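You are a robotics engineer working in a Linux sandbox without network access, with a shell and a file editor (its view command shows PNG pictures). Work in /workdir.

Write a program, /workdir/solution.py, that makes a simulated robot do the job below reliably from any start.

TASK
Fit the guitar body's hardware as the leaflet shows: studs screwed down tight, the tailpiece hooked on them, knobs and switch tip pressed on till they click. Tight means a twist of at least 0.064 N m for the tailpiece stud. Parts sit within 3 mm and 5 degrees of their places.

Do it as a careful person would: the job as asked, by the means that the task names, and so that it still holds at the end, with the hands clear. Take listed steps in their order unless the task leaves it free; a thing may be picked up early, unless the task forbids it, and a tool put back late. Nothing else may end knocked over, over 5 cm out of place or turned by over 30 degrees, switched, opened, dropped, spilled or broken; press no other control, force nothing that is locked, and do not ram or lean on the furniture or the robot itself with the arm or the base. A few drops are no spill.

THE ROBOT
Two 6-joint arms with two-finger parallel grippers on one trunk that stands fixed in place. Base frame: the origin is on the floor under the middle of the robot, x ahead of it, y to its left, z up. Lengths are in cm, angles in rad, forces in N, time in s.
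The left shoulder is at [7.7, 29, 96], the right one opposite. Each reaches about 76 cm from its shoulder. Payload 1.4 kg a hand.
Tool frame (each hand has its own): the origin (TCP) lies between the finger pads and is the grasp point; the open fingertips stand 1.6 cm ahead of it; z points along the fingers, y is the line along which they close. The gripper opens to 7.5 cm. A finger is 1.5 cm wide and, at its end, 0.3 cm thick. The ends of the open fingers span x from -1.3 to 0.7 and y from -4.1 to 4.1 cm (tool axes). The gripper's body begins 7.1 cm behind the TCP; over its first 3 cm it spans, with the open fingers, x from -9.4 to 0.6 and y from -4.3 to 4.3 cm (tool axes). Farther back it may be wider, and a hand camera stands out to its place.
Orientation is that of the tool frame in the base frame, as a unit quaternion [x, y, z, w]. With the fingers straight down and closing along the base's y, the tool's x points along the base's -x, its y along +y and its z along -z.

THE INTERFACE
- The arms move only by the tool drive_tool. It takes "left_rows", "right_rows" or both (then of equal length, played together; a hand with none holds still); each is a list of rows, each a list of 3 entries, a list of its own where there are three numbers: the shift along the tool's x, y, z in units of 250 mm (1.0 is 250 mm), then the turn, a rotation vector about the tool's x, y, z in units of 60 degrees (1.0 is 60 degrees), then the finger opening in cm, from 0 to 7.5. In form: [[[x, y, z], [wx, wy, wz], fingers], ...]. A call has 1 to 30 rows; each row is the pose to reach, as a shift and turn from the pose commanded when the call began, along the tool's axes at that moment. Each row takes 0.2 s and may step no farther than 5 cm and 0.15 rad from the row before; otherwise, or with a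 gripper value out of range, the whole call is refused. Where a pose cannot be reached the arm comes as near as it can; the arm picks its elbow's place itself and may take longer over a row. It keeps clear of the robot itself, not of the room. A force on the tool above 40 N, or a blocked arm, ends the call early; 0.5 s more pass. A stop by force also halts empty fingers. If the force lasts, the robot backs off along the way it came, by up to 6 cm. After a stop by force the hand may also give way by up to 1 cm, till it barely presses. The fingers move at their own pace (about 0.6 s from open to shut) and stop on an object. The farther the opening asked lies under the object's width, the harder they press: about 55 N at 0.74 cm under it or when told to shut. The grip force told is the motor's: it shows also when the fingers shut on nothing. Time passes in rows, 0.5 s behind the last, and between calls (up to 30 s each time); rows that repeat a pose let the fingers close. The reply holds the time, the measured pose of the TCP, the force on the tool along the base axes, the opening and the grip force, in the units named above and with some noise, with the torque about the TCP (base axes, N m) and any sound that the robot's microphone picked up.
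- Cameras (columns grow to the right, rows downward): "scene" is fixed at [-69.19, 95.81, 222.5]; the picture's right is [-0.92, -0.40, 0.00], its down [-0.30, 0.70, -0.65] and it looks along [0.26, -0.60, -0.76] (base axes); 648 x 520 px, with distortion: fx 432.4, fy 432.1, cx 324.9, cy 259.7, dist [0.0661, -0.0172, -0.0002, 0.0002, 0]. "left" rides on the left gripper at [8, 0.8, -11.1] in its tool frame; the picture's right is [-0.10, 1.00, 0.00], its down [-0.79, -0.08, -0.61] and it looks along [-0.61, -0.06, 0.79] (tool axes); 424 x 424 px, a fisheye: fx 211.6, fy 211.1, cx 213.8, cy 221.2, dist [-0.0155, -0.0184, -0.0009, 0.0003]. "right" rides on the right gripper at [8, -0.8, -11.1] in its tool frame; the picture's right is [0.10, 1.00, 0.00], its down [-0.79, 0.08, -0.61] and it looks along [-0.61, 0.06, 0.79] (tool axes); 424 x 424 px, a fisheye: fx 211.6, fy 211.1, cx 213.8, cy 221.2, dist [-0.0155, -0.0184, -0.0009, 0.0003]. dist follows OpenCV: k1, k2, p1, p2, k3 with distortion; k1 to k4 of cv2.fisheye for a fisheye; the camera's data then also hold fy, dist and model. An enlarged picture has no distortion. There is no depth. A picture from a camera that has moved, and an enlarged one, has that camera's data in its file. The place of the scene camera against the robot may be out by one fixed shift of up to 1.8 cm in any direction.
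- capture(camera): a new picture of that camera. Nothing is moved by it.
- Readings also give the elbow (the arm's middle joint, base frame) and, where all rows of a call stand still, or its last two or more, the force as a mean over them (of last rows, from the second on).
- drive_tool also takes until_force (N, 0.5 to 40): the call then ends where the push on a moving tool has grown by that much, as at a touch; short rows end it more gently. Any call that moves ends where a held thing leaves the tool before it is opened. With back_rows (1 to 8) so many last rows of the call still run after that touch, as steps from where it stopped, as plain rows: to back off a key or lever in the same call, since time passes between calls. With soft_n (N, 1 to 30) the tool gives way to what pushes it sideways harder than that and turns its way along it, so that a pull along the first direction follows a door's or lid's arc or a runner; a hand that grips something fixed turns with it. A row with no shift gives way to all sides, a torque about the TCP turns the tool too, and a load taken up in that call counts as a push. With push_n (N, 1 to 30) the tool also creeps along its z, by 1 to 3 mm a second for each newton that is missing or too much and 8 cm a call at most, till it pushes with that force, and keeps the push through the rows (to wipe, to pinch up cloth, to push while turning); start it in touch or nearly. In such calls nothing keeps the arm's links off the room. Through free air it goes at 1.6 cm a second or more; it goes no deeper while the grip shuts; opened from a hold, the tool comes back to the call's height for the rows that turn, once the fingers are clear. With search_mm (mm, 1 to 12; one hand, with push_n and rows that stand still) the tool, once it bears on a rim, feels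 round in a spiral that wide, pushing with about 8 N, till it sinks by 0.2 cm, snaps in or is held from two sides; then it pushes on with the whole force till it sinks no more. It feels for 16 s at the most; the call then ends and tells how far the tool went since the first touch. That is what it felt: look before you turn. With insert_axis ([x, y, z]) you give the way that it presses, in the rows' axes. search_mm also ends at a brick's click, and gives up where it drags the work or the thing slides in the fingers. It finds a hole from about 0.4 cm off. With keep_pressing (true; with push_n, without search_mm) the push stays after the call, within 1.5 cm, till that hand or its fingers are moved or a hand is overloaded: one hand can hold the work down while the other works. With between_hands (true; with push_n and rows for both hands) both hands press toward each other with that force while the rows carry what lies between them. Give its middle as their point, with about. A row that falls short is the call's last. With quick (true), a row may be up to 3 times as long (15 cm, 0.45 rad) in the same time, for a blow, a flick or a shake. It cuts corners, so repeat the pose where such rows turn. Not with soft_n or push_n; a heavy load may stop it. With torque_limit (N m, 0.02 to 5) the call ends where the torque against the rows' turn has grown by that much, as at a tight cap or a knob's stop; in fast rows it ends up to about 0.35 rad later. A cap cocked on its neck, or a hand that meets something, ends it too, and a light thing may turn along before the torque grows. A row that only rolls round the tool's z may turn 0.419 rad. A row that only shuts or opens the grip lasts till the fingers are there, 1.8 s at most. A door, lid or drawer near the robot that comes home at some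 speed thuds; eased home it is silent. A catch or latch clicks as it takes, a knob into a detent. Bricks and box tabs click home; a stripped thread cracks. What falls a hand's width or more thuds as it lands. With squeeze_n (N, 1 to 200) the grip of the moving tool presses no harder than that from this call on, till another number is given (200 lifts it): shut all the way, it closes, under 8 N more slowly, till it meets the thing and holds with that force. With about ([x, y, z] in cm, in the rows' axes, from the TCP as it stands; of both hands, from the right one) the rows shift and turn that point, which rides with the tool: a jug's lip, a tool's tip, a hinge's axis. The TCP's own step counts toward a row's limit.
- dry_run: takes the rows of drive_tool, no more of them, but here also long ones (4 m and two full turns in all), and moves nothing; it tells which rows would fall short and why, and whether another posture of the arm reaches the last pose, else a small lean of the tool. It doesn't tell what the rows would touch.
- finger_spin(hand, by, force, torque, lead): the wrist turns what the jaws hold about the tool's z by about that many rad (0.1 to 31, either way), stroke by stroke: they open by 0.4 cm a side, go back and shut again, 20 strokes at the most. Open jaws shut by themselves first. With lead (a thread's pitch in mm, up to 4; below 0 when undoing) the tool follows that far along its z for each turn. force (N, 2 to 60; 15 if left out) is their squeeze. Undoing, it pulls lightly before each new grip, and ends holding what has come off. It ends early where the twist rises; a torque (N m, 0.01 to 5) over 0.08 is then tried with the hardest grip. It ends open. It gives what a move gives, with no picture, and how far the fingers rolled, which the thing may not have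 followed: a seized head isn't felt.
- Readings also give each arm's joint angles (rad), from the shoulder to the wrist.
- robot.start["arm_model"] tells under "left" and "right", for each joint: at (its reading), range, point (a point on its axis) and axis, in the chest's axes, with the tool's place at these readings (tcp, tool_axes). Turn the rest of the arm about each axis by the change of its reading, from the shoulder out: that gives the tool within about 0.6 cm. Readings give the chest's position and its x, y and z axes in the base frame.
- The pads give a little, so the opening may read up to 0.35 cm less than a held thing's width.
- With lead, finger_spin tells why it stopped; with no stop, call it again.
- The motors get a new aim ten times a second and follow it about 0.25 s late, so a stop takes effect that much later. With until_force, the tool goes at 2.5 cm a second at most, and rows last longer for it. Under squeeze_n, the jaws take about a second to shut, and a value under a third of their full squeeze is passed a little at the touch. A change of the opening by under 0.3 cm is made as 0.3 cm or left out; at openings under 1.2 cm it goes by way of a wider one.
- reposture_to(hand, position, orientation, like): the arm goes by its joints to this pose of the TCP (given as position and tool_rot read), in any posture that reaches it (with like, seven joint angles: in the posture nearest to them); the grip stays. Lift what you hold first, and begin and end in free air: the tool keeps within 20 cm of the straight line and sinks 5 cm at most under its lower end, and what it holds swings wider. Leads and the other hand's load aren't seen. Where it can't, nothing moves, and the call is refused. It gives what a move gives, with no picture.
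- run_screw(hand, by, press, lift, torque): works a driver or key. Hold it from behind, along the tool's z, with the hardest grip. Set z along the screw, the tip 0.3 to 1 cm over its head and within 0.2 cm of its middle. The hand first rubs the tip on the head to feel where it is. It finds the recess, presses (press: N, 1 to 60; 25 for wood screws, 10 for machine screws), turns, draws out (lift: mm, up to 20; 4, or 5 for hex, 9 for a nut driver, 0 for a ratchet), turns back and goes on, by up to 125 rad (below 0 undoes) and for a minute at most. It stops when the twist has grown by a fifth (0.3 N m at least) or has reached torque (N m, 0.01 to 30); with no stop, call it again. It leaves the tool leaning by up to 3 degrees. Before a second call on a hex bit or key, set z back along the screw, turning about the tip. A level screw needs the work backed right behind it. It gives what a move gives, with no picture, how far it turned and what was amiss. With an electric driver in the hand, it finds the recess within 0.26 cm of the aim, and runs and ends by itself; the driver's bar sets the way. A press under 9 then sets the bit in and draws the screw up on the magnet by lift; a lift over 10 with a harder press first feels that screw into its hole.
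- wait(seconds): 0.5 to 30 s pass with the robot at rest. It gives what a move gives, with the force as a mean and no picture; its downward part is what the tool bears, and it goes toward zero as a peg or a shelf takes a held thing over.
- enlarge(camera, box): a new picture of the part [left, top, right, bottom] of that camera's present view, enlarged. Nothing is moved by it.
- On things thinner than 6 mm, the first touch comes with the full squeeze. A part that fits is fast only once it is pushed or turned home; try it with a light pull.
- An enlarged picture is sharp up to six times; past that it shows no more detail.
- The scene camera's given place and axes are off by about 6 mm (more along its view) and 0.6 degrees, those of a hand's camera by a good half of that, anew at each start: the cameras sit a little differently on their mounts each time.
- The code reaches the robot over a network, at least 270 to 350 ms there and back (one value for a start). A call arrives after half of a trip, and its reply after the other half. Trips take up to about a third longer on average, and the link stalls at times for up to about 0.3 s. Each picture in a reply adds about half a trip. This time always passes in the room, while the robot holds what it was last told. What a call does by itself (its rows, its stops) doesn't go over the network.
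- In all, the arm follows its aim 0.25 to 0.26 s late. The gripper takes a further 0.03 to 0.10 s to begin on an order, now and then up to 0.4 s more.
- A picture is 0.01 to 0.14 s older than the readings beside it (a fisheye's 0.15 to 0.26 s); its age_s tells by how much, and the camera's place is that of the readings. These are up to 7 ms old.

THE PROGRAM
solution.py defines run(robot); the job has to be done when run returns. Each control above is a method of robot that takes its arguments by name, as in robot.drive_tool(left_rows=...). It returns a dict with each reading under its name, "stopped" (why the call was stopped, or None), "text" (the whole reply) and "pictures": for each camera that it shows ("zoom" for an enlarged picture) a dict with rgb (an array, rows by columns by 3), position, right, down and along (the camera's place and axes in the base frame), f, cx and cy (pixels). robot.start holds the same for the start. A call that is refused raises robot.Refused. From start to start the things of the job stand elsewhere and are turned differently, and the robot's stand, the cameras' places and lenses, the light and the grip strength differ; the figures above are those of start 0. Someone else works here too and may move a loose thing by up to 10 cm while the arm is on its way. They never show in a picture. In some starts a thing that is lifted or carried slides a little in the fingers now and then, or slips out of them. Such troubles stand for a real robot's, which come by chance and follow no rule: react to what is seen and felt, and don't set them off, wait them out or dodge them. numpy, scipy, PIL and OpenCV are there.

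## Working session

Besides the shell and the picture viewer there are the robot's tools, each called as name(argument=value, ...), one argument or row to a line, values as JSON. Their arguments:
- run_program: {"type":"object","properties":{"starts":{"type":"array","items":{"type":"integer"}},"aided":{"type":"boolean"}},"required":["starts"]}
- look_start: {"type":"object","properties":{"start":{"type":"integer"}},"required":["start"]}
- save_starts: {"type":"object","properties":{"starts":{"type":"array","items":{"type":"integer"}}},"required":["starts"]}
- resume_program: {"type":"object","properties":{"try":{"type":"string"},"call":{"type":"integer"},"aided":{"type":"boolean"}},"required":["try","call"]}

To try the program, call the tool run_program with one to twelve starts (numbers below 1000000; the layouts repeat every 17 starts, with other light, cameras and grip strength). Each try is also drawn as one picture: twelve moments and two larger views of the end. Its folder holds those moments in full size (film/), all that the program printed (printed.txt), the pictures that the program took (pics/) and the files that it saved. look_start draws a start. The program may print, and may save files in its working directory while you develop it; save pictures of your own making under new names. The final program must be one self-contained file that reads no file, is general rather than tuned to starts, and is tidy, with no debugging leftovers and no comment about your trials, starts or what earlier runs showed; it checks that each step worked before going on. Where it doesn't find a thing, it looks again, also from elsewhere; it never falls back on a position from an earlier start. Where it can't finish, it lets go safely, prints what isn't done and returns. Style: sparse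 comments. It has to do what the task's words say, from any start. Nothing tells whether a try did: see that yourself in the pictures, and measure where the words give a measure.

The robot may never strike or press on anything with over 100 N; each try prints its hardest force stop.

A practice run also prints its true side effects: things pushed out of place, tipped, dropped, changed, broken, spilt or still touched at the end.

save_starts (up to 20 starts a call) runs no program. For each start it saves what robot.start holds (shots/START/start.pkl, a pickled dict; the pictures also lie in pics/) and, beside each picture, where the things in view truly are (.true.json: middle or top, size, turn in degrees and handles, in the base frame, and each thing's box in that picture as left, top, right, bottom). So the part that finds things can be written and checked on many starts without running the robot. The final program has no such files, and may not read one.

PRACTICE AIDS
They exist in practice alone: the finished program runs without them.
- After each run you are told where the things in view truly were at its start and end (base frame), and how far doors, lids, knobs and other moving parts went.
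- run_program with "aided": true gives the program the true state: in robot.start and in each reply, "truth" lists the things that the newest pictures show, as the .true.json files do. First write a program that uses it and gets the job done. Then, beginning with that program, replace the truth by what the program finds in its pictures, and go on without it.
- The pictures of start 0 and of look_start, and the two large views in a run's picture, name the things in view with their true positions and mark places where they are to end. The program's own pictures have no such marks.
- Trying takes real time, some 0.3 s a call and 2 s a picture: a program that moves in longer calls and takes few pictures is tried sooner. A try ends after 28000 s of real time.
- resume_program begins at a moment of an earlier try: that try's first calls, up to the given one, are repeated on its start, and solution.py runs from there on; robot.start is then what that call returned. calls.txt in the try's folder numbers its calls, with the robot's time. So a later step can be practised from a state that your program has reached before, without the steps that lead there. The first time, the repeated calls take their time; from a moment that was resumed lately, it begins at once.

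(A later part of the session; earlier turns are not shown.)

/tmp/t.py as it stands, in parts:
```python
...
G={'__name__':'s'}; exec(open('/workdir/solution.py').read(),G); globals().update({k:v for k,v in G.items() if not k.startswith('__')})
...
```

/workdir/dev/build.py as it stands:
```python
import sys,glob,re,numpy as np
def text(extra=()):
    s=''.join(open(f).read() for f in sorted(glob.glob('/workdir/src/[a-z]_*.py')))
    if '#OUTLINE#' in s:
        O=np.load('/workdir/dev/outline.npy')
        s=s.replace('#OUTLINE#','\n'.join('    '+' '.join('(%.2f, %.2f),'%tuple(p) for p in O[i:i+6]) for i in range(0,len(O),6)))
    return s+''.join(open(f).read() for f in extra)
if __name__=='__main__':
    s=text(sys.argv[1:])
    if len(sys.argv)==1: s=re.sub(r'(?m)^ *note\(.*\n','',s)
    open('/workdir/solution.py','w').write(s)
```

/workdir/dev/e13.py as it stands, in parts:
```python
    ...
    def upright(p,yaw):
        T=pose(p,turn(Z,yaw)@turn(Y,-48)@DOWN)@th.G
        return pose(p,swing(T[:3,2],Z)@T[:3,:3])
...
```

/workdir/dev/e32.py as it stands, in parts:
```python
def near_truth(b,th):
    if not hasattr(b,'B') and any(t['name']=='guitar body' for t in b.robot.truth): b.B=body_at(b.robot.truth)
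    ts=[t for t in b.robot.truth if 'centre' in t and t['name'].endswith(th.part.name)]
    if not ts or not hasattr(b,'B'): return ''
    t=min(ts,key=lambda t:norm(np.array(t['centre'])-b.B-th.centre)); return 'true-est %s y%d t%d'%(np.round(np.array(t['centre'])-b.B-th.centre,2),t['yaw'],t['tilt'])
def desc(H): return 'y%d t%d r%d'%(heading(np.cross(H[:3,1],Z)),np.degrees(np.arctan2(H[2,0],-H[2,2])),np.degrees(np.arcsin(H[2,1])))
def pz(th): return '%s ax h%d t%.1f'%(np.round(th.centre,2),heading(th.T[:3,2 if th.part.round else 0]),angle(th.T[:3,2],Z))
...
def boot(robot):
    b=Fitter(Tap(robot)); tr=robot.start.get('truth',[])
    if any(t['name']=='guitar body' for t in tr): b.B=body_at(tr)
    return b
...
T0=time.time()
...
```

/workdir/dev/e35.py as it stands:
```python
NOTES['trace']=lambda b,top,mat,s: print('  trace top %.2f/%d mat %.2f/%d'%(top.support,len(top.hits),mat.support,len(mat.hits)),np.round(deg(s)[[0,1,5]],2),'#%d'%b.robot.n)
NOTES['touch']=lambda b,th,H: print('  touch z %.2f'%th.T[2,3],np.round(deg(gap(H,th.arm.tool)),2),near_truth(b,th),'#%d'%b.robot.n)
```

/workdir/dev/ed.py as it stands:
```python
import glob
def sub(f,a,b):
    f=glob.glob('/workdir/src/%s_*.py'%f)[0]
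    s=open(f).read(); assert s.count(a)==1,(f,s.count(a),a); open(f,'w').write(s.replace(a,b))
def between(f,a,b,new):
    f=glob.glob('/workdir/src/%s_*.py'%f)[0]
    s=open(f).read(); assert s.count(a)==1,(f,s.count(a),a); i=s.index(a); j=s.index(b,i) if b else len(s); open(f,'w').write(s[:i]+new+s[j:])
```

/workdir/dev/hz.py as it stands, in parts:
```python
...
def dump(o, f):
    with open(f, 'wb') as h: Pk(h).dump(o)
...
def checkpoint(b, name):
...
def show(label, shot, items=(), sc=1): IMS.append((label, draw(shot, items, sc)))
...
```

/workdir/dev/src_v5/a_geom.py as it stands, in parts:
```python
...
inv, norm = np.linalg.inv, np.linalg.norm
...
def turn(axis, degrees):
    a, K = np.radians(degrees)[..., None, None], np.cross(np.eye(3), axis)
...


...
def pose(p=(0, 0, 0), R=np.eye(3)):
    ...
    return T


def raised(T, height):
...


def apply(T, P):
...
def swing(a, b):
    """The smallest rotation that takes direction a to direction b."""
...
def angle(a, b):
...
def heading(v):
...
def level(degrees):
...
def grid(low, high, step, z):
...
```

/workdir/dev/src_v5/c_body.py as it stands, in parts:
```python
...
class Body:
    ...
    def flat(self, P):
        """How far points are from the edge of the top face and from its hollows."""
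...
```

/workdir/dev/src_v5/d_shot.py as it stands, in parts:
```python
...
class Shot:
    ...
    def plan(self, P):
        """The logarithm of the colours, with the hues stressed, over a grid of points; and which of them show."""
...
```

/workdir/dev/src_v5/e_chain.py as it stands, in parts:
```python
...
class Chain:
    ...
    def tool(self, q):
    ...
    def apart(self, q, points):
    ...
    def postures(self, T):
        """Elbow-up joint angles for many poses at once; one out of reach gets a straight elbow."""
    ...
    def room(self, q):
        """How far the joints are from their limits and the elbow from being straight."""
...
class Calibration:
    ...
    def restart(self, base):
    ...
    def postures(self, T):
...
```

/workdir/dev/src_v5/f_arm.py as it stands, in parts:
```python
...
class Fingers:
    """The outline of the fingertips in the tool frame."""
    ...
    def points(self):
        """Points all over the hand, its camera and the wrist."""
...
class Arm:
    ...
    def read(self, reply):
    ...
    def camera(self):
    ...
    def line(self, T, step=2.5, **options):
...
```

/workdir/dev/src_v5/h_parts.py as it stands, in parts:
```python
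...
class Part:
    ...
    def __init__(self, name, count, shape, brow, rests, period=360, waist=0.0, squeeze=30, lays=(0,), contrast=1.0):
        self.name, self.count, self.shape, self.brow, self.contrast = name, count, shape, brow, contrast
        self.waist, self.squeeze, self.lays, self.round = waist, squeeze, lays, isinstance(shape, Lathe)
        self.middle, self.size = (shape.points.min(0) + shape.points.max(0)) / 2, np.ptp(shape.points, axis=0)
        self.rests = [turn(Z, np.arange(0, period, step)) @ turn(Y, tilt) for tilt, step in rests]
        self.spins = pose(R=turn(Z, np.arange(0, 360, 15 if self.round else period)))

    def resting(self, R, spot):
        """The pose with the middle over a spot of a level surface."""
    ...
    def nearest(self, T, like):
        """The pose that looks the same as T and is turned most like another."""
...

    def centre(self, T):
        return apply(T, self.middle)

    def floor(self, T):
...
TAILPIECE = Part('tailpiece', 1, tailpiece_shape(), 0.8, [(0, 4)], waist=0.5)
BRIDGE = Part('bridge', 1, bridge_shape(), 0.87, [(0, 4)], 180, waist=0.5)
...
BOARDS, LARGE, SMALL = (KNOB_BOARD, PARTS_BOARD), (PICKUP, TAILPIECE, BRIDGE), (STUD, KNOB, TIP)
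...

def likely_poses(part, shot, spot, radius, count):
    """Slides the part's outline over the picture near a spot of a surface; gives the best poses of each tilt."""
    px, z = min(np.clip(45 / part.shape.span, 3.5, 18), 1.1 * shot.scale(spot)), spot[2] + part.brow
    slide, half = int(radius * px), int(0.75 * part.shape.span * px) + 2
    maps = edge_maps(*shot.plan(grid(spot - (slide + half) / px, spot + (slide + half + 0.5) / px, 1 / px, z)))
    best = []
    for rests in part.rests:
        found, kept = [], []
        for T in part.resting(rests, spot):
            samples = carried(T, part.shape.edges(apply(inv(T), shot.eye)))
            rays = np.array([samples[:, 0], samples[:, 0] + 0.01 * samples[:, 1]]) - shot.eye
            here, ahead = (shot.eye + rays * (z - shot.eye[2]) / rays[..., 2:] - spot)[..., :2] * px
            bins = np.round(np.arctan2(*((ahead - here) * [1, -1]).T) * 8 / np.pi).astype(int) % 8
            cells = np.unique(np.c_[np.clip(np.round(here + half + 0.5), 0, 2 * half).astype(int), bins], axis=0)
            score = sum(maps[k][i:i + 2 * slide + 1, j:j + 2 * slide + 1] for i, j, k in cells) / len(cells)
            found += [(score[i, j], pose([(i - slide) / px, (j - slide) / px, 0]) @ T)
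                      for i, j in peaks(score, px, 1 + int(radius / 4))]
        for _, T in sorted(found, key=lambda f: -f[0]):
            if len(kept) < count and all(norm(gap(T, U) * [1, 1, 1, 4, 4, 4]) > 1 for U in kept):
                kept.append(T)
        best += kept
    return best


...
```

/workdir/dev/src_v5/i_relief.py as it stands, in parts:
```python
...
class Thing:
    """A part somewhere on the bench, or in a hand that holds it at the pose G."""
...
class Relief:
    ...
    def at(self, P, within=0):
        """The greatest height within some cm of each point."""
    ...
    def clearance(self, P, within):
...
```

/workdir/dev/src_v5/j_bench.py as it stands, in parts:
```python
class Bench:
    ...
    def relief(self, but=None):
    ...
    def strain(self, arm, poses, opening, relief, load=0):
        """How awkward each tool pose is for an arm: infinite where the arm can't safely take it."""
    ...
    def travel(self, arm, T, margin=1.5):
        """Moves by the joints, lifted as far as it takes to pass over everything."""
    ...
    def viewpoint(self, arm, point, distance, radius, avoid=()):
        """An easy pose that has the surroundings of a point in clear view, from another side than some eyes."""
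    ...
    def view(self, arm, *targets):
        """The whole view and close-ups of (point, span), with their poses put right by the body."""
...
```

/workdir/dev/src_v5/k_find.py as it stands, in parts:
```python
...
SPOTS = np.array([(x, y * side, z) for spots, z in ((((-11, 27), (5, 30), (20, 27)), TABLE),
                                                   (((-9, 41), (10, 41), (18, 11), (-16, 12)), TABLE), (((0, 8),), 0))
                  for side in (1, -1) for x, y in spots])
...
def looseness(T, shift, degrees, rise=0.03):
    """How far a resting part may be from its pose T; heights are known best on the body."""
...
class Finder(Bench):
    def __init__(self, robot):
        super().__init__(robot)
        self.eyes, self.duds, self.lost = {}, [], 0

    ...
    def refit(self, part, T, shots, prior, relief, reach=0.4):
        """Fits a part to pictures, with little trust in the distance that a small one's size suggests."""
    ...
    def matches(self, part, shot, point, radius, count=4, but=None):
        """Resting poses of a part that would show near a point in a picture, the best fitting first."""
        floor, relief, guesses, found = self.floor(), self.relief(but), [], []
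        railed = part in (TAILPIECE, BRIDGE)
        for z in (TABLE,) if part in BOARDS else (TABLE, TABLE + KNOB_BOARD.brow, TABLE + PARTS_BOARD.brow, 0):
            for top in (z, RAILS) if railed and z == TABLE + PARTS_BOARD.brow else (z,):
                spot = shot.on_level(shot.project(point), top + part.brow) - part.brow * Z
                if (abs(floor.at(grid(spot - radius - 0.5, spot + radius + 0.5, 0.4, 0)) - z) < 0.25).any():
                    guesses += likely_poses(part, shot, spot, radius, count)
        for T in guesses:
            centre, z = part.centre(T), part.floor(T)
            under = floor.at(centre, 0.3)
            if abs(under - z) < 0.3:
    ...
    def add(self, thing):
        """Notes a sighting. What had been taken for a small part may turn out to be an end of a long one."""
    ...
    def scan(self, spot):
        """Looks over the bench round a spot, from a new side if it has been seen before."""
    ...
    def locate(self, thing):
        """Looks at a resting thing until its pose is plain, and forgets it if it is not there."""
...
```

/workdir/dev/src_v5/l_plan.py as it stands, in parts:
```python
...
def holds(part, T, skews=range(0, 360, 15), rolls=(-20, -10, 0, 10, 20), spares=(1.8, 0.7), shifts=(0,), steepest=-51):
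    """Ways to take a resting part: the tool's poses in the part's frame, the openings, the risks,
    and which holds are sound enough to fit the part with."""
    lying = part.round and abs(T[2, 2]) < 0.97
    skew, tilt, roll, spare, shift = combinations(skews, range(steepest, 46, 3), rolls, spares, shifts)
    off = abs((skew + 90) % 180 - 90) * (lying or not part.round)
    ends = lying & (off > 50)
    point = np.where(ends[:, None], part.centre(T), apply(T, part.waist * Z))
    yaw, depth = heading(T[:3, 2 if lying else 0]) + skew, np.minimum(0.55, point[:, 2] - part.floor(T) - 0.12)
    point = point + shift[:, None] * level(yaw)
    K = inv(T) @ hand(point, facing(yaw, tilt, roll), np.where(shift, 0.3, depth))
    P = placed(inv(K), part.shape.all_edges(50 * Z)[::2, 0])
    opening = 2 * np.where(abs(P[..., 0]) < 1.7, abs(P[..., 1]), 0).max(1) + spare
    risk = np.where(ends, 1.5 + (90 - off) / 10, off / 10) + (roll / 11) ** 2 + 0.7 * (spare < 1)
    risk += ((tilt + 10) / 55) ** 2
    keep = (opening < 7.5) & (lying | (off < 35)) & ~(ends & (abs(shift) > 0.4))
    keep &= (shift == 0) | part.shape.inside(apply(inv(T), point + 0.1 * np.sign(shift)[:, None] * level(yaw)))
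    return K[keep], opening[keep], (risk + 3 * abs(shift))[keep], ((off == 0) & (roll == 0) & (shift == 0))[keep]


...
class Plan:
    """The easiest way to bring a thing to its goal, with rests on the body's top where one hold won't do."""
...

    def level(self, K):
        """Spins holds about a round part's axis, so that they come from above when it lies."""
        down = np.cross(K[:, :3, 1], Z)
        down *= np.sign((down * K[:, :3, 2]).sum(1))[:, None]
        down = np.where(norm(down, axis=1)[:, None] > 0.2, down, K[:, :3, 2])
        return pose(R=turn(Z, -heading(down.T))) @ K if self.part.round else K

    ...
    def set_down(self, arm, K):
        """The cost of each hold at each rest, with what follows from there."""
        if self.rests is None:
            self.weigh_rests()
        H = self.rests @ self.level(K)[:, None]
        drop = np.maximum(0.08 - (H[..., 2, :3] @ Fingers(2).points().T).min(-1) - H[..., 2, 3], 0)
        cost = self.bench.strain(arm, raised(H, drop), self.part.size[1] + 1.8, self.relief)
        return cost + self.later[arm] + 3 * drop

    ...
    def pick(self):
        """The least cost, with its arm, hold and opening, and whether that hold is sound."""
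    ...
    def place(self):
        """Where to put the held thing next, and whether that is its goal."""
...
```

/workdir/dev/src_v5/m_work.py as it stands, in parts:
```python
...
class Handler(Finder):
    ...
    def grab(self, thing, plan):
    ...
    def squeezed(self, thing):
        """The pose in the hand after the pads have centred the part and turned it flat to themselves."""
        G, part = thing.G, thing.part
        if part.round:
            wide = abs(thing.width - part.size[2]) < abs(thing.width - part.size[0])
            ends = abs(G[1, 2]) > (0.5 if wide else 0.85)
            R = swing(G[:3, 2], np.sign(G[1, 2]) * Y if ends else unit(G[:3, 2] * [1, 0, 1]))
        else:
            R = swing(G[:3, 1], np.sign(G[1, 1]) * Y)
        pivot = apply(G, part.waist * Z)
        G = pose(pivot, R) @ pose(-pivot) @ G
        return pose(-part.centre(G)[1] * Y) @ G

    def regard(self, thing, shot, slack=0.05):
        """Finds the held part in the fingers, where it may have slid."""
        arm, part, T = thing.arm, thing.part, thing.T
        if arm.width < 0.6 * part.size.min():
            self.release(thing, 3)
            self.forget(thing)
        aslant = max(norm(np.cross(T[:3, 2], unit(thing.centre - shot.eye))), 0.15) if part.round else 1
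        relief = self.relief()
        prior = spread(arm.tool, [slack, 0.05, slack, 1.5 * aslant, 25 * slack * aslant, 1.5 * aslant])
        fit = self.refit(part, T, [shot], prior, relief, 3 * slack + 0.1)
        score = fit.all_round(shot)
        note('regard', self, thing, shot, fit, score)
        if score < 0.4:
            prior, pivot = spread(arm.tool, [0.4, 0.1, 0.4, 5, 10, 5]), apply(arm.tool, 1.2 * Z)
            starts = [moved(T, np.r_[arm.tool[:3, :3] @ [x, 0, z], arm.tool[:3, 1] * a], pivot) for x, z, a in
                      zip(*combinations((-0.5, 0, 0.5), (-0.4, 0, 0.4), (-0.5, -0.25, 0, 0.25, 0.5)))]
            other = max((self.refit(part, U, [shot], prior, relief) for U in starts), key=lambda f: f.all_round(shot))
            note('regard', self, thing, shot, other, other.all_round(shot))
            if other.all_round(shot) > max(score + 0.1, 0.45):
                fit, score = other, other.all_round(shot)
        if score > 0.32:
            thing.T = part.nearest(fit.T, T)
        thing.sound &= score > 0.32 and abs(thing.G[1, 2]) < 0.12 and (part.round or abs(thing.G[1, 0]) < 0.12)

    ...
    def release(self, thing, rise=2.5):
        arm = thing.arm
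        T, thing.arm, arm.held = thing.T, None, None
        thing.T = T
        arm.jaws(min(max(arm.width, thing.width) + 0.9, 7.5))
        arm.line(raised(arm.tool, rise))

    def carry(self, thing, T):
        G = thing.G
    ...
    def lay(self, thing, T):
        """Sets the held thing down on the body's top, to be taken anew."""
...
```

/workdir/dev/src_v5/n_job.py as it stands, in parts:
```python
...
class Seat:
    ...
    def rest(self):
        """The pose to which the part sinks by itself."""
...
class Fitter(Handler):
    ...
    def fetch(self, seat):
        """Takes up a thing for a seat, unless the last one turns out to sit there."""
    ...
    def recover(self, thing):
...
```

```bash
cd /workdir/dev; cat > /tmp/p.py <<'E'
from ed import *
sub('h','''        self.spins = pose(R''','''        self.sides = [turn(Z, np.arange(0, 360, 5)) @ turn(X, roll) for roll in (90, -90)[:period // 180]]
        self.spins = pose(R''')
sub('h','''    def centre(self, T):''','''    def toppled(self, T):
        return not self.round and T[2, 2] < 0.5

    def centre(self, T):''')
sub('h','def likely_poses(part, shot, spot, radius, count):','def likely_poses(part, tilts, shot, spot, radius, count):')
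sub('h','    for rests in part.rests:','    for rests in tilts:')
sub('k','self.eyes, self.duds, self.lost = {}, [], 0','self.eyes, self.duds, self.lost, self.dropped = {}, [], 0, set()')
sub('k','''        railed = part in (TAILPIECE, BRIDGE)
''','''        railed, tilts = part in (TAILPIECE, BRIDGE), part.rests + part.sides * (part in LARGE and part in self.dropped)
''')
sub('k','likely_poses(part, shot, spot, radius, count)','likely_poses(part, tilts, shot, spot, radius, count)')
sub('l','''    point = np.where(ends[:, None], part.centre(T), apply(T, part.waist * Z))''','''    point = np.where(ends[:, None] | part.toppled(T), part.centre(T), apply(T, part.waist * Z))''')
sub('l','''        """Spins holds about a round part's axis, so that they come from above when it lies."""
        down =''','''        """Turns holds as the part will be turned at a rest.

        A round part is spun so that they come from above; a toppled one is left on an edge, to fall upright.
        """
        if not self.part.round:
            side = np.sign(K[:, 1, 2]) * (abs(K[:, 2, 1]) > 0.7)
            edge = np.outer(side, self.part.size * Y / 2)
            return pose(edge, turn(X, -41 * side)) @ pose(-edge) @ K
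        down =''')
sub('l',' @ K if self.part.round else K',' @ K')
sub('m','''            R = swing(G[:3, 1], np.sign(G[1, 1]) * Y)''','''            across = G[:3, 1 + abs(G[1, 1:3]).argmax()]
            R = swing(across, np.sign(across[1]) * Y)''')
sub('m','''            self.release(thing, 3)
''','''            self.dropped.add(part)
            self.release(thing, 3)
''')
sub('m','''        arm.line(raised(arm.tool, rise))

    def carry''','''        arm.line(raised(arm.tool, rise) if abs(arm.tool[2, 1]) < 0.6 else arm.tool @ pose(-4 * Z))

    def carry''')
E
PYTHONPATH=$PYTHONPATH:. python3 /tmp/p.py
cat > e39.py <<'E'
LIMIT=30
SIDE=[]
def topple(b,th,sign):
    """rolls the held part by 72 degrees over the body's top and lets go"""
    part,arm=th.part,th.arm; relief=b.relief(th); best=None
    spots=grid([-14,-14],[15,20],1.5,0).reshape(-1,3); spots=spots[(b.body.flat(spots)>4)&(relief.at(spots,3.5)<0.05)]
    pts=Fingers(part.size[1]+1.2).points()
    for s in spots:
        for yaw in range(0,360,15):
            T=raised(part.resting(turn(Z,yaw)@turn(X,72*sign),s),1.1); P=apply(T,part.shape.points)
            if b.body.flat(P).min()<1.6 or relief.at(P,1.6).max()>.05: continue
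            H=T@inv(th.G); q=arm.cal.postures(H); room=min(arm.chain.room(q),arm.chain.room(arm.cal.postures(H@pose(-4*Z))))
            if room<.1 or arm.chain.apart(q,pts)<3: continue
            c=relief.clearance(apply(H,pts),.7).min()
            if c>.15 and (best is None or min(room,.3)+min(c,.5)*.3-.02*norm(q-arm.q)>best[0]): best=(min(room,.3)+min(c,.5)*.3-.02*norm(q-arm.q),T,H,s,yaw)
    if best is None: return None
    _,T,H,s,yaw=best; print('TOPPLE',part.name,sign,np.round(s,1),yaw)
    b.travel(arm,raised(H,1),1); b.view(arm); arm.line(H)
    b.release(th); arm.line(raised(arm.tool,3))
    return part.resting(turn(Z,yaw)@turn(X,90*sign),s)
def cycle(b,seat,sign):
    for _ in range(4):
        if seat.thing and seat.thing.arm: break
        try: b.fetch(seat)
        except Trouble as e: print('Trying again:',e); b.recover(seat.thing)
    th=seat.thing; part=th.part
    E=topple(b,th,sign)
    if E is None: sign=-sign; E=topple(b,th,sign)
    if E is None: print('no topple'); b.lay(th,seat.plan.rests[0] if seat.plan.rests is not None else th.taken@th.G); return
    th.T=E; b.dropped.add(part); b.lost=8; arm=b.busy; eyes=[]
    for k in range(4):
        b.travel(arm,b.viewpoint(arm,th.centre,(18.5,17,27,17)[k],2,eyes[-2:])); eyes.append(arm.camera[:3,3])
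        shots=b.view(arm,(th.centre,7+1.1*part.shape.span),(th.centre,3+1.1*part.shape.span))
        ts=[t for t in b.robot.truth if 'centre' in t and t['name'].endswith(part.name)]
        t=min(ts,key=lambda t:norm(np.array(t['centre'])-b.B-th.centre))
        if k==0:
            print('truth',t); c=np.array(t['centre'])-b.B
            E=part.nearest(part.resting(turn(Z,t['yaw']+90),c*[1,1,0]),E) if 0 else pose((c-th.centre)*[1,1,0])@E; th.T=E
        SIDE.append((part.name,E,shots,t,[(x.part.name,x.T,x.score) for x in b.things if x is not th])); dump(SIDE,'side.pkl')
        show('side',shots[2],[(part.shape,E)])
    checkpoint(b,'t%d'%len(SIDE))
    if abs(t['tilt']-90)>20: print('not on its side'); th.T=part.resting(turn(Z,heading(E[:3,0])),th.centre*[1,1,0]); return
    try: b.locate(th)
    except Trouble as e: print('locate failed',e); b.things.append(th)
    if th.T[:3,2]@E[:3,2]<.8:
        print('WRONG SIDE'); close=shots[2]; th.T=b.refit(part,E,[close],looseness(E,.3,8),b.relief(th),.8).T
    b.grab(th,seat.plan)
    T,final=seat.plan.place(); print('place',np.round(T[:3,3],1),'tilt %d'%angle(T[:3,2],Z),final); b.lay(th,T)
    b.locate(th); print('RESULT',part.name,pz(th),near_truth(b,th))
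@guarded
def run(robot):
    b=boot(robot)
    for s in SPOTS[:6]:
        if any(map(b.missing,LARGE)): b.scan(s)
    for k,sign in ((0,1),(5,1),(4,1),(4,-1)):
        try: cycle(b,b.seats[k],sign)
        except Trouble as e:
            print('Trying again:',e); th=b.seats[k].thing
            if th and th.arm: b.release(th)
        print('real %d'%(time.time()-T0))
        if time.time()-T0>700: break
E
cd ..; python3 dev/build.py dev/hz.py dev/e32.py dev/e35.py dev/e39.py; cat > /tmp/t2.py <<'E'
exec(open('/tmp/t.py').read().split("if __name__")[0])
b=Fitter(R())
for a in b.arms: a.cal.restart(pose([-44.5,-3,-78.4]))
for part in LARGE:
  for roll in (90,-90):
    t0=time.time()
    th=Thing(part,part.resting(turn(Z,30)@turn(X,roll),np.array([6,15,0])),1); b.things=[th]
    seat=[s for s in b.seats if s.part is part][0]; p=Plan(b,th,seat.rest); cost,arm,K,o,s=p.pick()
    T=th.T; th.arm=arm; th.G=inv(K); th.sound=False; th.taken=T@K; th.width=part.size[2]
    print(np.round(b.squeezed(th)-th.G,2).max())
    U,f=p.place(); H=U@K
    print(part.name,roll,np.round(U[:3,3],1),'tilt',angle(U[:3,2],Z).round(),'floor',part.floor(U).round(2),desc(H),'%.1f s'%(time.time()-t0))
E
python3 /tmp/t2.py
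```

```text
Traceback (most recent call last):
    m, n = a.shape[-2:]
    ^^^^
ValueError: not enough values to unpack (expected 2, got 0)

During handling of the above exception, another exception occurred:

Traceback (most recent call last):
  File "/tmp/t2.py", line 9, in <module>
    T=th.T; th.arm=arm; th.G=inv(K); th.sound=False; th.taken=T@K; th.width=part.size[2]
                             ~~~^^^
numpy.linalg.LinAlgError: 0-dimensional array given. Array must be at least two-dimensional
```

```bash
cd /workdir; cat > /tmp/t3.py <<'E'
exec(open('/tmp/t.py').read().split("if __name__")[0])
b=Fitter(R())
for a in b.arms: a.cal.restart(pose([-44.5,-3,-78.4]))
print(b.left.chain.range)
for part in LARGE:
  for roll in (0,90,):
    th=Thing(part,part.resting(turn(Z,30)@turn(X,roll),np.array([6,15,0])),1); b.things=[th]
    seat=[s for s in b.seats if s.part is part][0]; p=Plan(b,th,seat.rest)
    K,o,risk,sound=holds(part,th.T); print(part.name,roll,len(K),sound.sum())
    for arm in b.arms:
        c=b.strain(arm,th.T@K,o,p.relief); print(' pick',(c<np.inf).sum(),(c[sound]<np.inf).sum())
        Ks=K[sound&(c<np.inf)]
        if len(Ks):
            d=p.set_down(arm,Ks); print(' down',(d<np.inf).sum(),d.min())
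            H=p.rests@p.level(Ks)[:,None]; q=arm.cal.postures(H); print(desc(H[0,0]),(arm.chain.room(q)>.06).mean())
E
python3 /tmp/t3.py
```

```text
[[-2.583  3.019]
 [-1.536  2.059]
 [ 0.035  3.054]
 [-1.536  1.536]
 [ 0.035  3.107]
 [-2.059  2.059]]
pickup 0 2160 132
 pick 705 40
 down 1564 3.0631373756660025
y80 t-51 r0 0.445
 pick 68 6
 down 114 3.0871098853418073
y80 t-51 r0 0.3472222222222222
pickup 90 2884 132
 pick 1004 40
 down 0 inf
y80 t-51 r-48 0.34652777777777777
 pick 87 6
 down 0 inf
y80 t-51 r-48 0.3398148148148148
tailpiece 0 3235 132
 pick 273 40
 down 1496 2.533061049725254
y-40 t-51 r0 0.4509722222222222
 pick 14 6
 down 142 3.7729457486126234
y-40 t-51 r0 0.34814814814814815
tailpiece 90 3288 132
 pick 314 40
 down 0 inf
y-40 t-51 r-48 0.34430555555555553
 pick 19 6
 down 0 inf
y-40 t-51 r-48 0.3398148148148148
bridge 0 3300 132
 pick 274 40
 down 2884 2.533061049725254
y-19 t-51 r0 0.4509722222222222
 pick 14 6
 down 278 3.2348506906160903
y-19 t-51 r0 0.34814814814814815
bridge 90 3300 132
 pick 274 40
 down 0 inf
y-19 t-51 r-48 0.3438888888888889
 pick 14 6
 down 0 inf
y-19 t-51 r-48 0.3398148148148148
```

```bash
cd /workdir/dev; cat > /tmp/p.py <<'E'
from ed import *
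sub('l','''    def level(self, K):
''','''    def side(self, K):
        """From which side holds come that take a long part by its top and bottom; zero for all others."""
        return np.sign(K[:, 1, 2]) * (abs(K[:, 2, 1]) > 0.7) * (not self.part.round)

    def level(self, K):
''')
sub('l','''            side = np.sign(K[:, 1, 2]) * (abs(K[:, 2, 1]) > 0.7)
            edge = np.outer(side, self.part.size * Y / 2)
            return pose(edge, turn(X, -41 * side)) @ pose(-edge) @ K
''','''            edge = np.outer(self.side(K), self.part.size * Y / 2)
            return pose(edge, turn(X, -41 * self.side(K))) @ pose(-edge) @ K
''')
between('l','''        H = self.rests @ self.level(K)[:, None]
''','''        return cost + self.later[arm]''','''        H, size = self.rests @ self.level(K)[:, None], self.part.size
        least, opening = (size[2] + 0.9,) * 2 if self.side(K).any() else (2, size[1] + 1.8)
        drop = np.maximum(0.08 - (H[..., 2, :3] @ Fingers(least).points().T).min(-1) - H[..., 2, 3], 0)
        cost = self.bench.strain(arm, raised(H, drop), opening, self.relief)
''')
E
PYTHONPATH=$PYTHONPATH:. python3 /tmp/p.py; cd ..;  python3 dev/build.py dev/hz.py dev/e32.py dev/e35.py dev/e39.py; python3 /tmp/t2.py
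```

```text
  pick l 3.4 y29 t-36 r0 o4.0 s
0.0
pickup 90 [-0.3 13.7  1.2] tilt 41.0 floor -0.0 y-40 t-35 r-48 1.0 s
  pick l 3.4 y29 t-36 r0 o4.0 s
0.0
pickup -90 [ 0.4 10.6  1.2] tilt 41.0 floor -0.0 y-80 t-35 r48 0.9 s
  pick l 4.2 y29 t-18 r0 o3.2 s
0.0
tailpiece 90 [-3.6 13.8  0.6] tilt 41.0 floor -0.0 y-19 t-17 r-48 1.0 s
  pick l 4.2 y29 t-18 r0 o3.1 s
0.0
tailpiece -90 [ 0.2 10.4  0.6] tilt 41.0 floor -0.0 y-120 t-17 r48 0.9 s
  pick l 4.6 y29 t-18 r0 o3.0 s
0.0
bridge 90 [-3.6 13.8  0.4] tilt 41.0 floor -0.0 y-19 t-17 r-48 0.9 s
  pick l 4.6 y29 t-18 r0 o3.0 s
0.0
bridge -90 [ 0.2 14.   0.4] tilt 41.0 floor -0.0 y-100 t-17 r48 0.9 s
```

run_program(
  starts=[16],
  aided=true,
)

```text
start 16: the program ran to its end; ended at 341 s after 193 calls; force stops 0; side effects: none; picture: runs/084_start16/film.png
truly, at the start (base frame, cm): soapbar pickup middle [48.3, -24.8, 75.1], turned -83.0 degrees; soapbar pickup middle [50.6, -33.4, 75.1], turned 39.0 degrees; tailpiece middle [45.8, 28.0, 77.0], turned -89.0 degrees; bridge middle [45.6, 33.4, 76.9], turned -89.0 degrees; tailpiece stud middle [46.1, 40.5, 74.6], turned 38.0 degrees; tailpiece stud middle [21.0, 18.5, 74.6], turned 176.0 degrees; control knob middle [58.9, -23.8, 74.8], turned -48.0 degrees; control knob middle [31.5, -23.7, 75.4], turned -41.0 degrees; control knob middle [40.9, -35.2, 74.8], turned 59.0 degrees; switch tip middle [42.8, -22.9, 74.4], turned 102.0 degrees; guitar body middle [39.5, 3.0, 77.3], turned -90.0 degrees; bass ukulele neck middle [29.0, -64.5, 75.4], turned -90.0 degrees; knob board middle [29.1, -30.6, 74.8], turned -119.0 degrees; parts board middle [39.2, 30.7, 75.1], turned -89.0 degrees; leaflet middle [67.6, 16.6, 87.3], turned -92.0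 degrees
truly, at the end (base frame, cm): soapbar pickup middle [38.9, 19.0, 79.6], turned -78.0 degrees; soapbar pickup middle [50.6, -33.4, 75.1], turned 39.0 degrees; tailpiece middle [45.4, 28.1, 77.0], turned -87.0 degrees; bridge middle [45.8, 18.0, 79.0], turned -59.0 degrees; tailpiece stud middle [46.1, 40.5, 74.6], turned 38.0 degrees; tailpiece stud middle [21.0, 18.5, 74.6], turned 176.0 degrees; control knob middle [58.9, -23.8, 74.8], turned -48.0 degrees; control knob middle [31.5, -23.7, 75.4], turned -41.0 degrees; control knob middle [40.9, -35.2, 74.8], turned 59.0 degrees; parts board middle [39.2, 30.7, 75.1], turned -89.0 degrees; leaflet middle [67.6, 16.6, 87.3], turned -92.0 degrees; guitar body middle [39.5, 2.4, 77.3], turned -91.0 degrees; bass ukulele neck middle [29.0, -64.5, 75.4], turned -90.0 degrees; purple power plug middle [38.5, 53.5, 74.6], turned -90.0 degrees; knob board middle [29.1, -30.6, 74.8], turned -119.0 degrees; purple power lead middle [28.7, 57.5, 74.3]
```

```bash
cd /workdir; cut -c1-220 runs/084_start16/log.txt; ls runs/084_start16
```

```text
      sight l 0.62 n=582 [ 0.6  -0.   -0.32  0.26  2.24  1.91]
      sight l 0.71 n=518 [ 0.3  -0.11 -0.04  0.25 -0.26 -0.08]
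      fingers l 0.75 [-0.22  0.08 -0.1  -0.14 -0.18 -0.2 ]
      sight l 0.68 n=388 [-0.15 -0.21 -0.01 -0.25 -0.44  0.16]
      sight l 0.75 n=326 [-0.24  0.14  0.2   0.26  0.38  0.16]
  lead stud 0.89 [-18.6  15.5  -3.8]
  lead switch tip 0.41 [-3.1 33.7 -3.9]
  lead stud 0.31 [ 2.2 24.7 -2.2]
  lead tailpiece 0.57 [ 6.3 25.1 -1.5]
  lead bridge 0.69 [ 6.1 30.4 -1.6]
  lead stud 0.77 [ 6.5 37.6 -3.8]
  lead switch tip 0.33 [ 3.8 28.8 -2.4]
  lead switch tip 0.34 [10.5 33.8 -3.9]
  lead knob 0.33 [24.2 33.1 -3.2]
  lead switch tip 0.36 [24.7 27.9 -3.9]
  lead knob 0.45 [20.9 33.3 -3.2]
      sight r 0.64 n=473 [-0.15  1.23 -0.35 -0.28 -0.11 -2.52]
      sight r 0.64 n=398 [-0.37  0.44  0.56  0.45  0.17 -0.2 ]
      fingers r 0.85 [ 0.33 -0.01 -0.2  -0.07 -0.26  0.05]
      sight r 0.75 n=235 [-0.19 -0.25  0.29 -0.07  0.41 -0.07]
  lead knob 0.71 [ -8.1 -26.8  -3. ]
  lead switch tip 0.66 [  3.3 -26.   -4. ]
      sight r 0.72 n=260 [-0.23  0.16  0.23 -0.46 -0.26  0.04]
  lead pickup 0.81 [ 11.3 -36.5  -3.3]
  lead pickup 0.64 [  8.9 -27.8  -3.4]
  lead knob 0.38 [  1.5 -38.3  -3.6]
  lead knob 0.73 [ 19.6 -26.8  -3.6]
  locate pickup 0.78 [  8.83 -27.8   -3.33] ax h-173 t1.7 true-est [-0.03 -0.05  0.03] y-83 t0 #69
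  pick r 0.1 y6 t-3 r0 o5.4 s
  hover 0.64 shown 1.00 [ 0.09 -0.01  0.03 -0.22  1.06 -0.03]
  down [ 0.05  0.02 -0.01  0.03 -0.31  0.22]
  regard 0.62 w3.47 [ 0.04 -0.02 -0.03  0.32  0.14 -0.  ] true-est [-0.06 -0.11 -0.03] y-83 t1 #81
TOPPLE pickup 1 [-0.5 14.5  0. ] 15
      sight r 0.71 n=84 [ 0.15 -0.2  -0.06  0.09 -0.17  0.02]
      sight r 0.28 n=879 [-0.11 -0.09  0.07 -0.28  0.1  -0.09]
truth {'name': 'soapbar pickup', 'centre': [38.9, 19.0, 79.6], 'size': [3.5, 8.6, 2.3], 'yaw': -78.0, 'tilt': 0, 'foot_top_z': [78.4, 80.7]}
      sight r 0.29 n=668 [-0.08 -0.13 -0.17  0.2   0.65 -0.16]
      sight r 0.32 n=421 [-0.04 -0.15 -0.2  -0.35  0.13  0.19]
      sight r 0.37 n=1022 [-0.05 -0.11  0.35  0.19  0.03 -0.33]
checkpoint t4 call 104 t 188.4
not on its side
real 153
      sight l 0.42 n=129 [ 0.19  0.03  0.15  0.01 -0.03 -0.12]
  locate bridge 0.73 [ 6.04 30.68 -1.65] ax h1 t2.3 true-est [ 0.06 -0.33  0.15] y-89 t0 #109
  pick l 0.4 y1 t-6 r0 o3.2 s
  hover 0.65 shown 1.00 [ 0.23 -0.08  0.02 -0.86  0.14 -0.06]
  down [-0.03 -0.04 -0.06  0.19  0.01  0.34]
  regard 0.59 w1.33 [ 0.02 -0.05  0.04  1.94  0.04 -0.08] true-est [-0.11 -0.25  0.21] y-88 t0 #123
TOPPLE bridge -1 [ 7. 13.  0.] 15
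      sight l 0.51 n=132 [-0.22  0.22 -0.04  0.14  0.69 -0.24]
      sight l 0.28 n=651 [-0.09 -0.08  0.05  0.42 -0.02  0.14]
truth {'name': 'bridge', 'centre': [45.8, 18.0, 79.0], 'size': [1.4, 8.7, 1.2], 'yaw': -59.0, 'tilt': 0, 'foot_top_z': [78.4, 79.6]}
      sight l 0.50 n=649 [-0.03 -0.21  0.38  0.35  0.26 -0.33]
      sight l 0.38 n=755 [ 0.1   0.06  0.12 -0.09  0.56 -0.09]
      sight l 0.33 n=506 [-0.03 -0.05 -0.05  0.37 -0.29  0.17]
checkpoint t8 call 145 t 262.9
not on its side
real 200
      sight l 0.47 n=178 [ 0.01  0.01 -0.09 -0.1  -0.04 -0.08]
  locate tailpiece 0.66 [ 6.23 25.08 -1.32] ax h1 t1.9 true-est [ 0.07 -0.13 -0.08] y-89 t0 #148
  pick l 0.4 y1 t-12 r0 o3.5 s
  hover 0.59 shown 1.00 [ 0.13 -0.08 -0.11 -0.92 -0.55  0.31]
  down [-0.02  0.02  0.02  0.25 -0.32  0.07]
  regard 0.57 w1.62 [-0.05 -0.01  0.08 -0.72 -0.3   0.44] true-est [-0.14 -0.09  0.19] y-88 t0 #161
no topple
  regard 0.64 w1.62 [ 0.01 -0.    0.    0.06  0.2   0.14] true-est [-0.19  0.03  0.18] y-89 t1 #164
  lay [ 6.22 25.07 -1.39] ax h1 t0.8 y1 t-12 r0
real 224
      sight l 0.61 n=181 [ 0.09  0.08  0.4   0.19  0.42 -0.28]
  locate tailpiece 0.62 [ 6.04 24.97 -2.32] ax h3 t0.5 true-est [0.06 0.08 0.92] y-87 t0 #171
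  pick l 0.7 y3 t-6 r0 o3.5 s
  hover 0.42 shown 1.00 [ 0.12  0.06  0.19  1.96 -1.14  0.27]
  down [-0.   -0.    0.03  0.03 -0.23 -0.29]
  regard 0.41 w1.66 [-0.1  -0.06 -0.06  1.52 -0.8  -0.23] true-est [-0.13 -0.01  0.7 ] y-87 t1 #184
no topple
  regard 0.36 w1.66 [ 0.01 -0.02  0.    0.83  0.07  0.07] true-est [-0.15  0.06  0.73] y-87 t3 #187
  regard 0.58 w1.66 [-0.02  0.02 -0.49  0.26  0.85  0.11] true-est [-0.13  0.02  0.24] y-87 t3 #187
  lay [ 6.05 25.   -1.59] ax h3 t1.7 y3 t-6 r0
real 251
calls.txt
film
film.png
log.pkl
log.txt
pics
printed.txt
show0.png
show1.png
side.pkl
solution.py
t4.ck
t8.ck
views.pkl
```

View /workdir/runs/084_start16/show0.png

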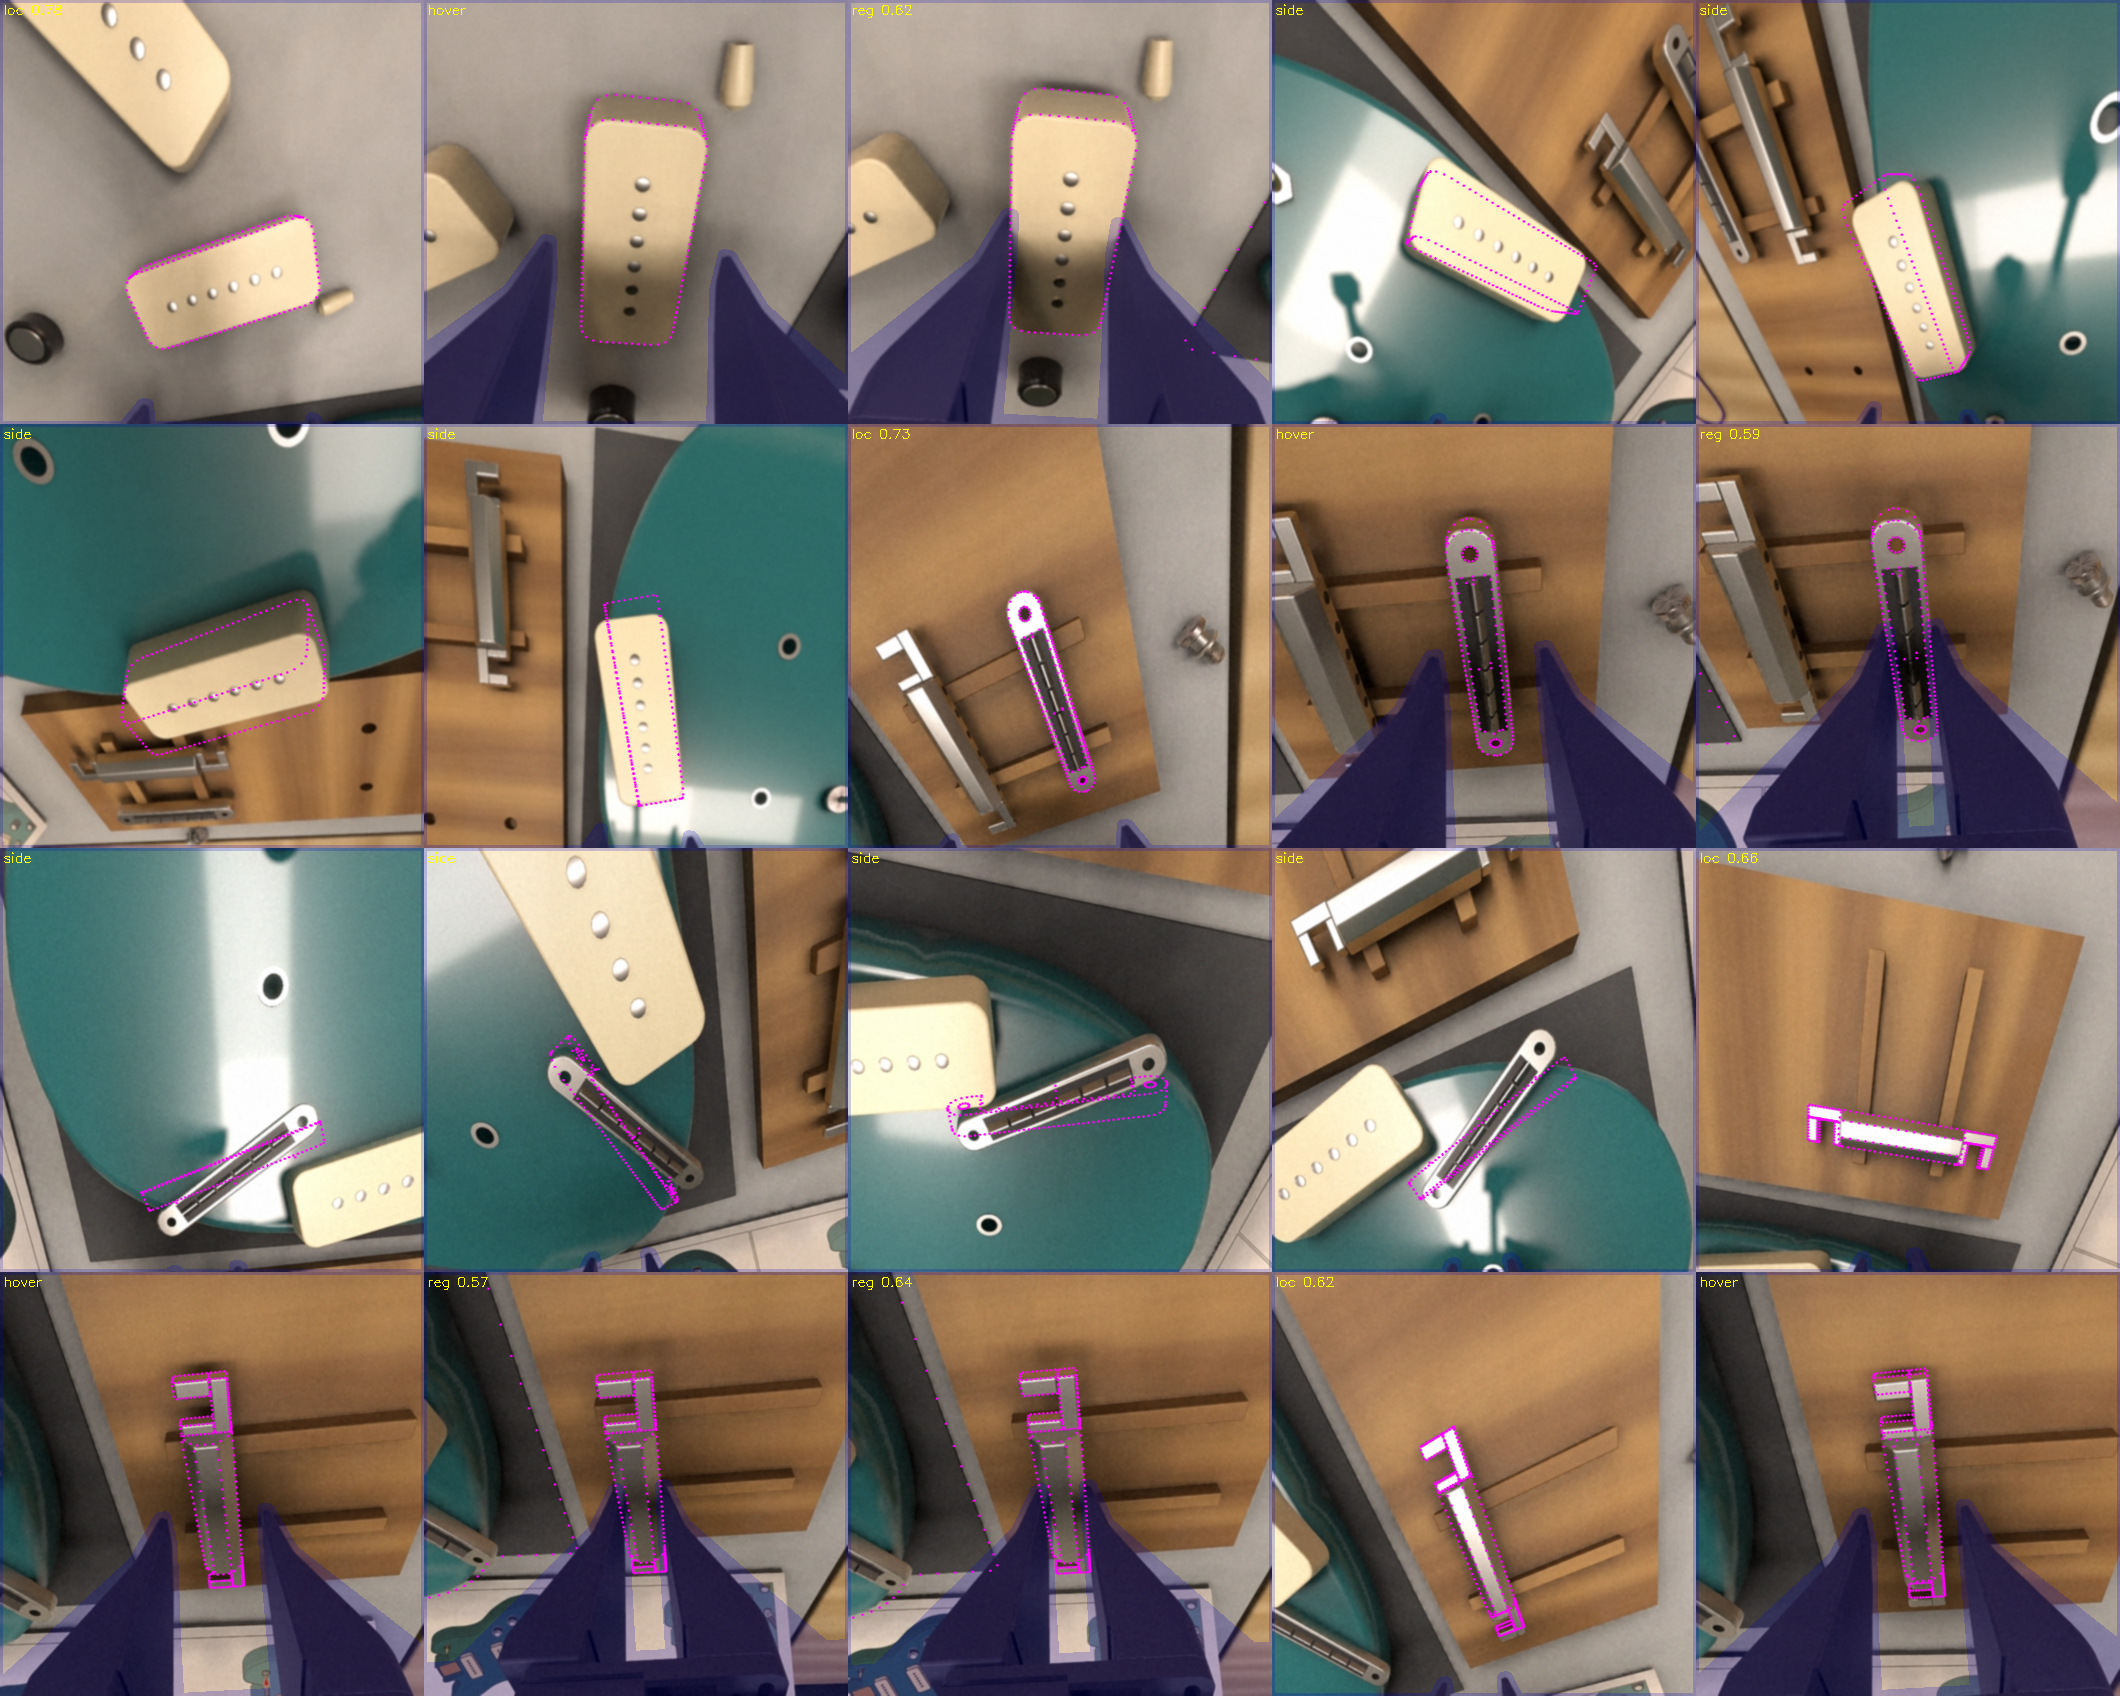

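```bash
cd /workdir; grep -n "checkpoint\|DROP\|retrieve bridge\|== seat" runs/080_start122/log.txt | cut -c1-200; awk '/DROP 5/{f=1} f' runs/080_start122/log.txt | head -30 | cut -c1-200; ls runs/080_start122; tail -1 runs/080_start122/calls.txt
```

```text
34:checkpoint s0 call 107 t 256.3
35:== seat 0 pickup real 246
42:DROP 0 pickup
43:checkpoint d0 call 126 t 292.3
62:checkpoint s1 call 184 t 380.7
63:== seat 1 pickup real 367
71:DROP 1 pickup
72:checkpoint d1 call 204 t 416.6
91:checkpoint s2 call 257 t 507.4
92:== seat 5 bridge real 475
100:DROP 5 bridge
101:checkpoint d5 call 278 t 545.1
103:  retrieve bridge [0.4  0.4  0.39 0.39] [-2.87  6.36  0.57] ax h16 t0.7 true-est [ 0.07 -0.11  0.13] y100 t90 #288
104:  retrieve bridge [0.37 0.28 0.27 0.27] [-2.8   6.6   0.58] ax h9 t0.7 true-est [-0.   -0.35  0.12] y100 t90 #291
105:  retrieve bridge [0.42 0.41 0.36 0.36] [-3.42  6.28  1.11] ax h12 t15.5 true-est [ 0.62 -0.03 -0.41] y100 t90 #294
DROP 5 bridge
checkpoint d5 call 278 t 545.1
Trying again: the bridge is gone
  retrieve bridge [0.4  0.4  0.39 0.39] [-2.87  6.36  0.57] ax h16 t0.7 true-est [ 0.07 -0.11  0.13] y100 t90 #288
  retrieve bridge [0.37 0.28 0.27 0.27] [-2.8   6.6   0.58] ax h9 t0.7 true-est [-0.   -0.35  0.12] y100 t90 #291
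  retrieve bridge [0.42 0.41 0.36 0.36] [-3.42  6.28  1.11] ax h12 t15.5 true-est [ 0.62 -0.03 -0.41] y100 t90 #294
  lead knob 0.30 [-0.2  7.   1.2]
  lead stud 0.37 [-5.1  5.4  0.6]
  lead stud 0.33 [ 1.4 24.5 -2.2]
  lead bridge 0.31 [-19.3  16.2  -3.8]
  lead stud 0.90 [15.5 25.5 -3.8]
   add stud 0.90 [15.5 25.5 -3.8] dropped 0
  lead bridge 0.36 [23.   0.9 -3.9]
  lead bridge 0.37 [22.8  1.7 -3.9]
  lead bridge 0.34 [  6.3 -42.8  -3.8]
  lead bridge 0.33 [  6.  -42.8  -3.8]
  lead bridge 0.33 [-13.6 -27.7  -3.8]
  lead bridge 0.30 [  1.8 -52.   -3.8]
HOPELESS no bridge is to be seen
undone ['bridge'] real 885
calls.txt
d0.ck
d1.ck
d5.ck
film
film.png
log.pkl
log.txt
pics
printed.txt
s0.ck
s1.ck
s2.ck
show0.png
show1.png
solution.py
views.pkl
421 940.6 s drive_tool
```

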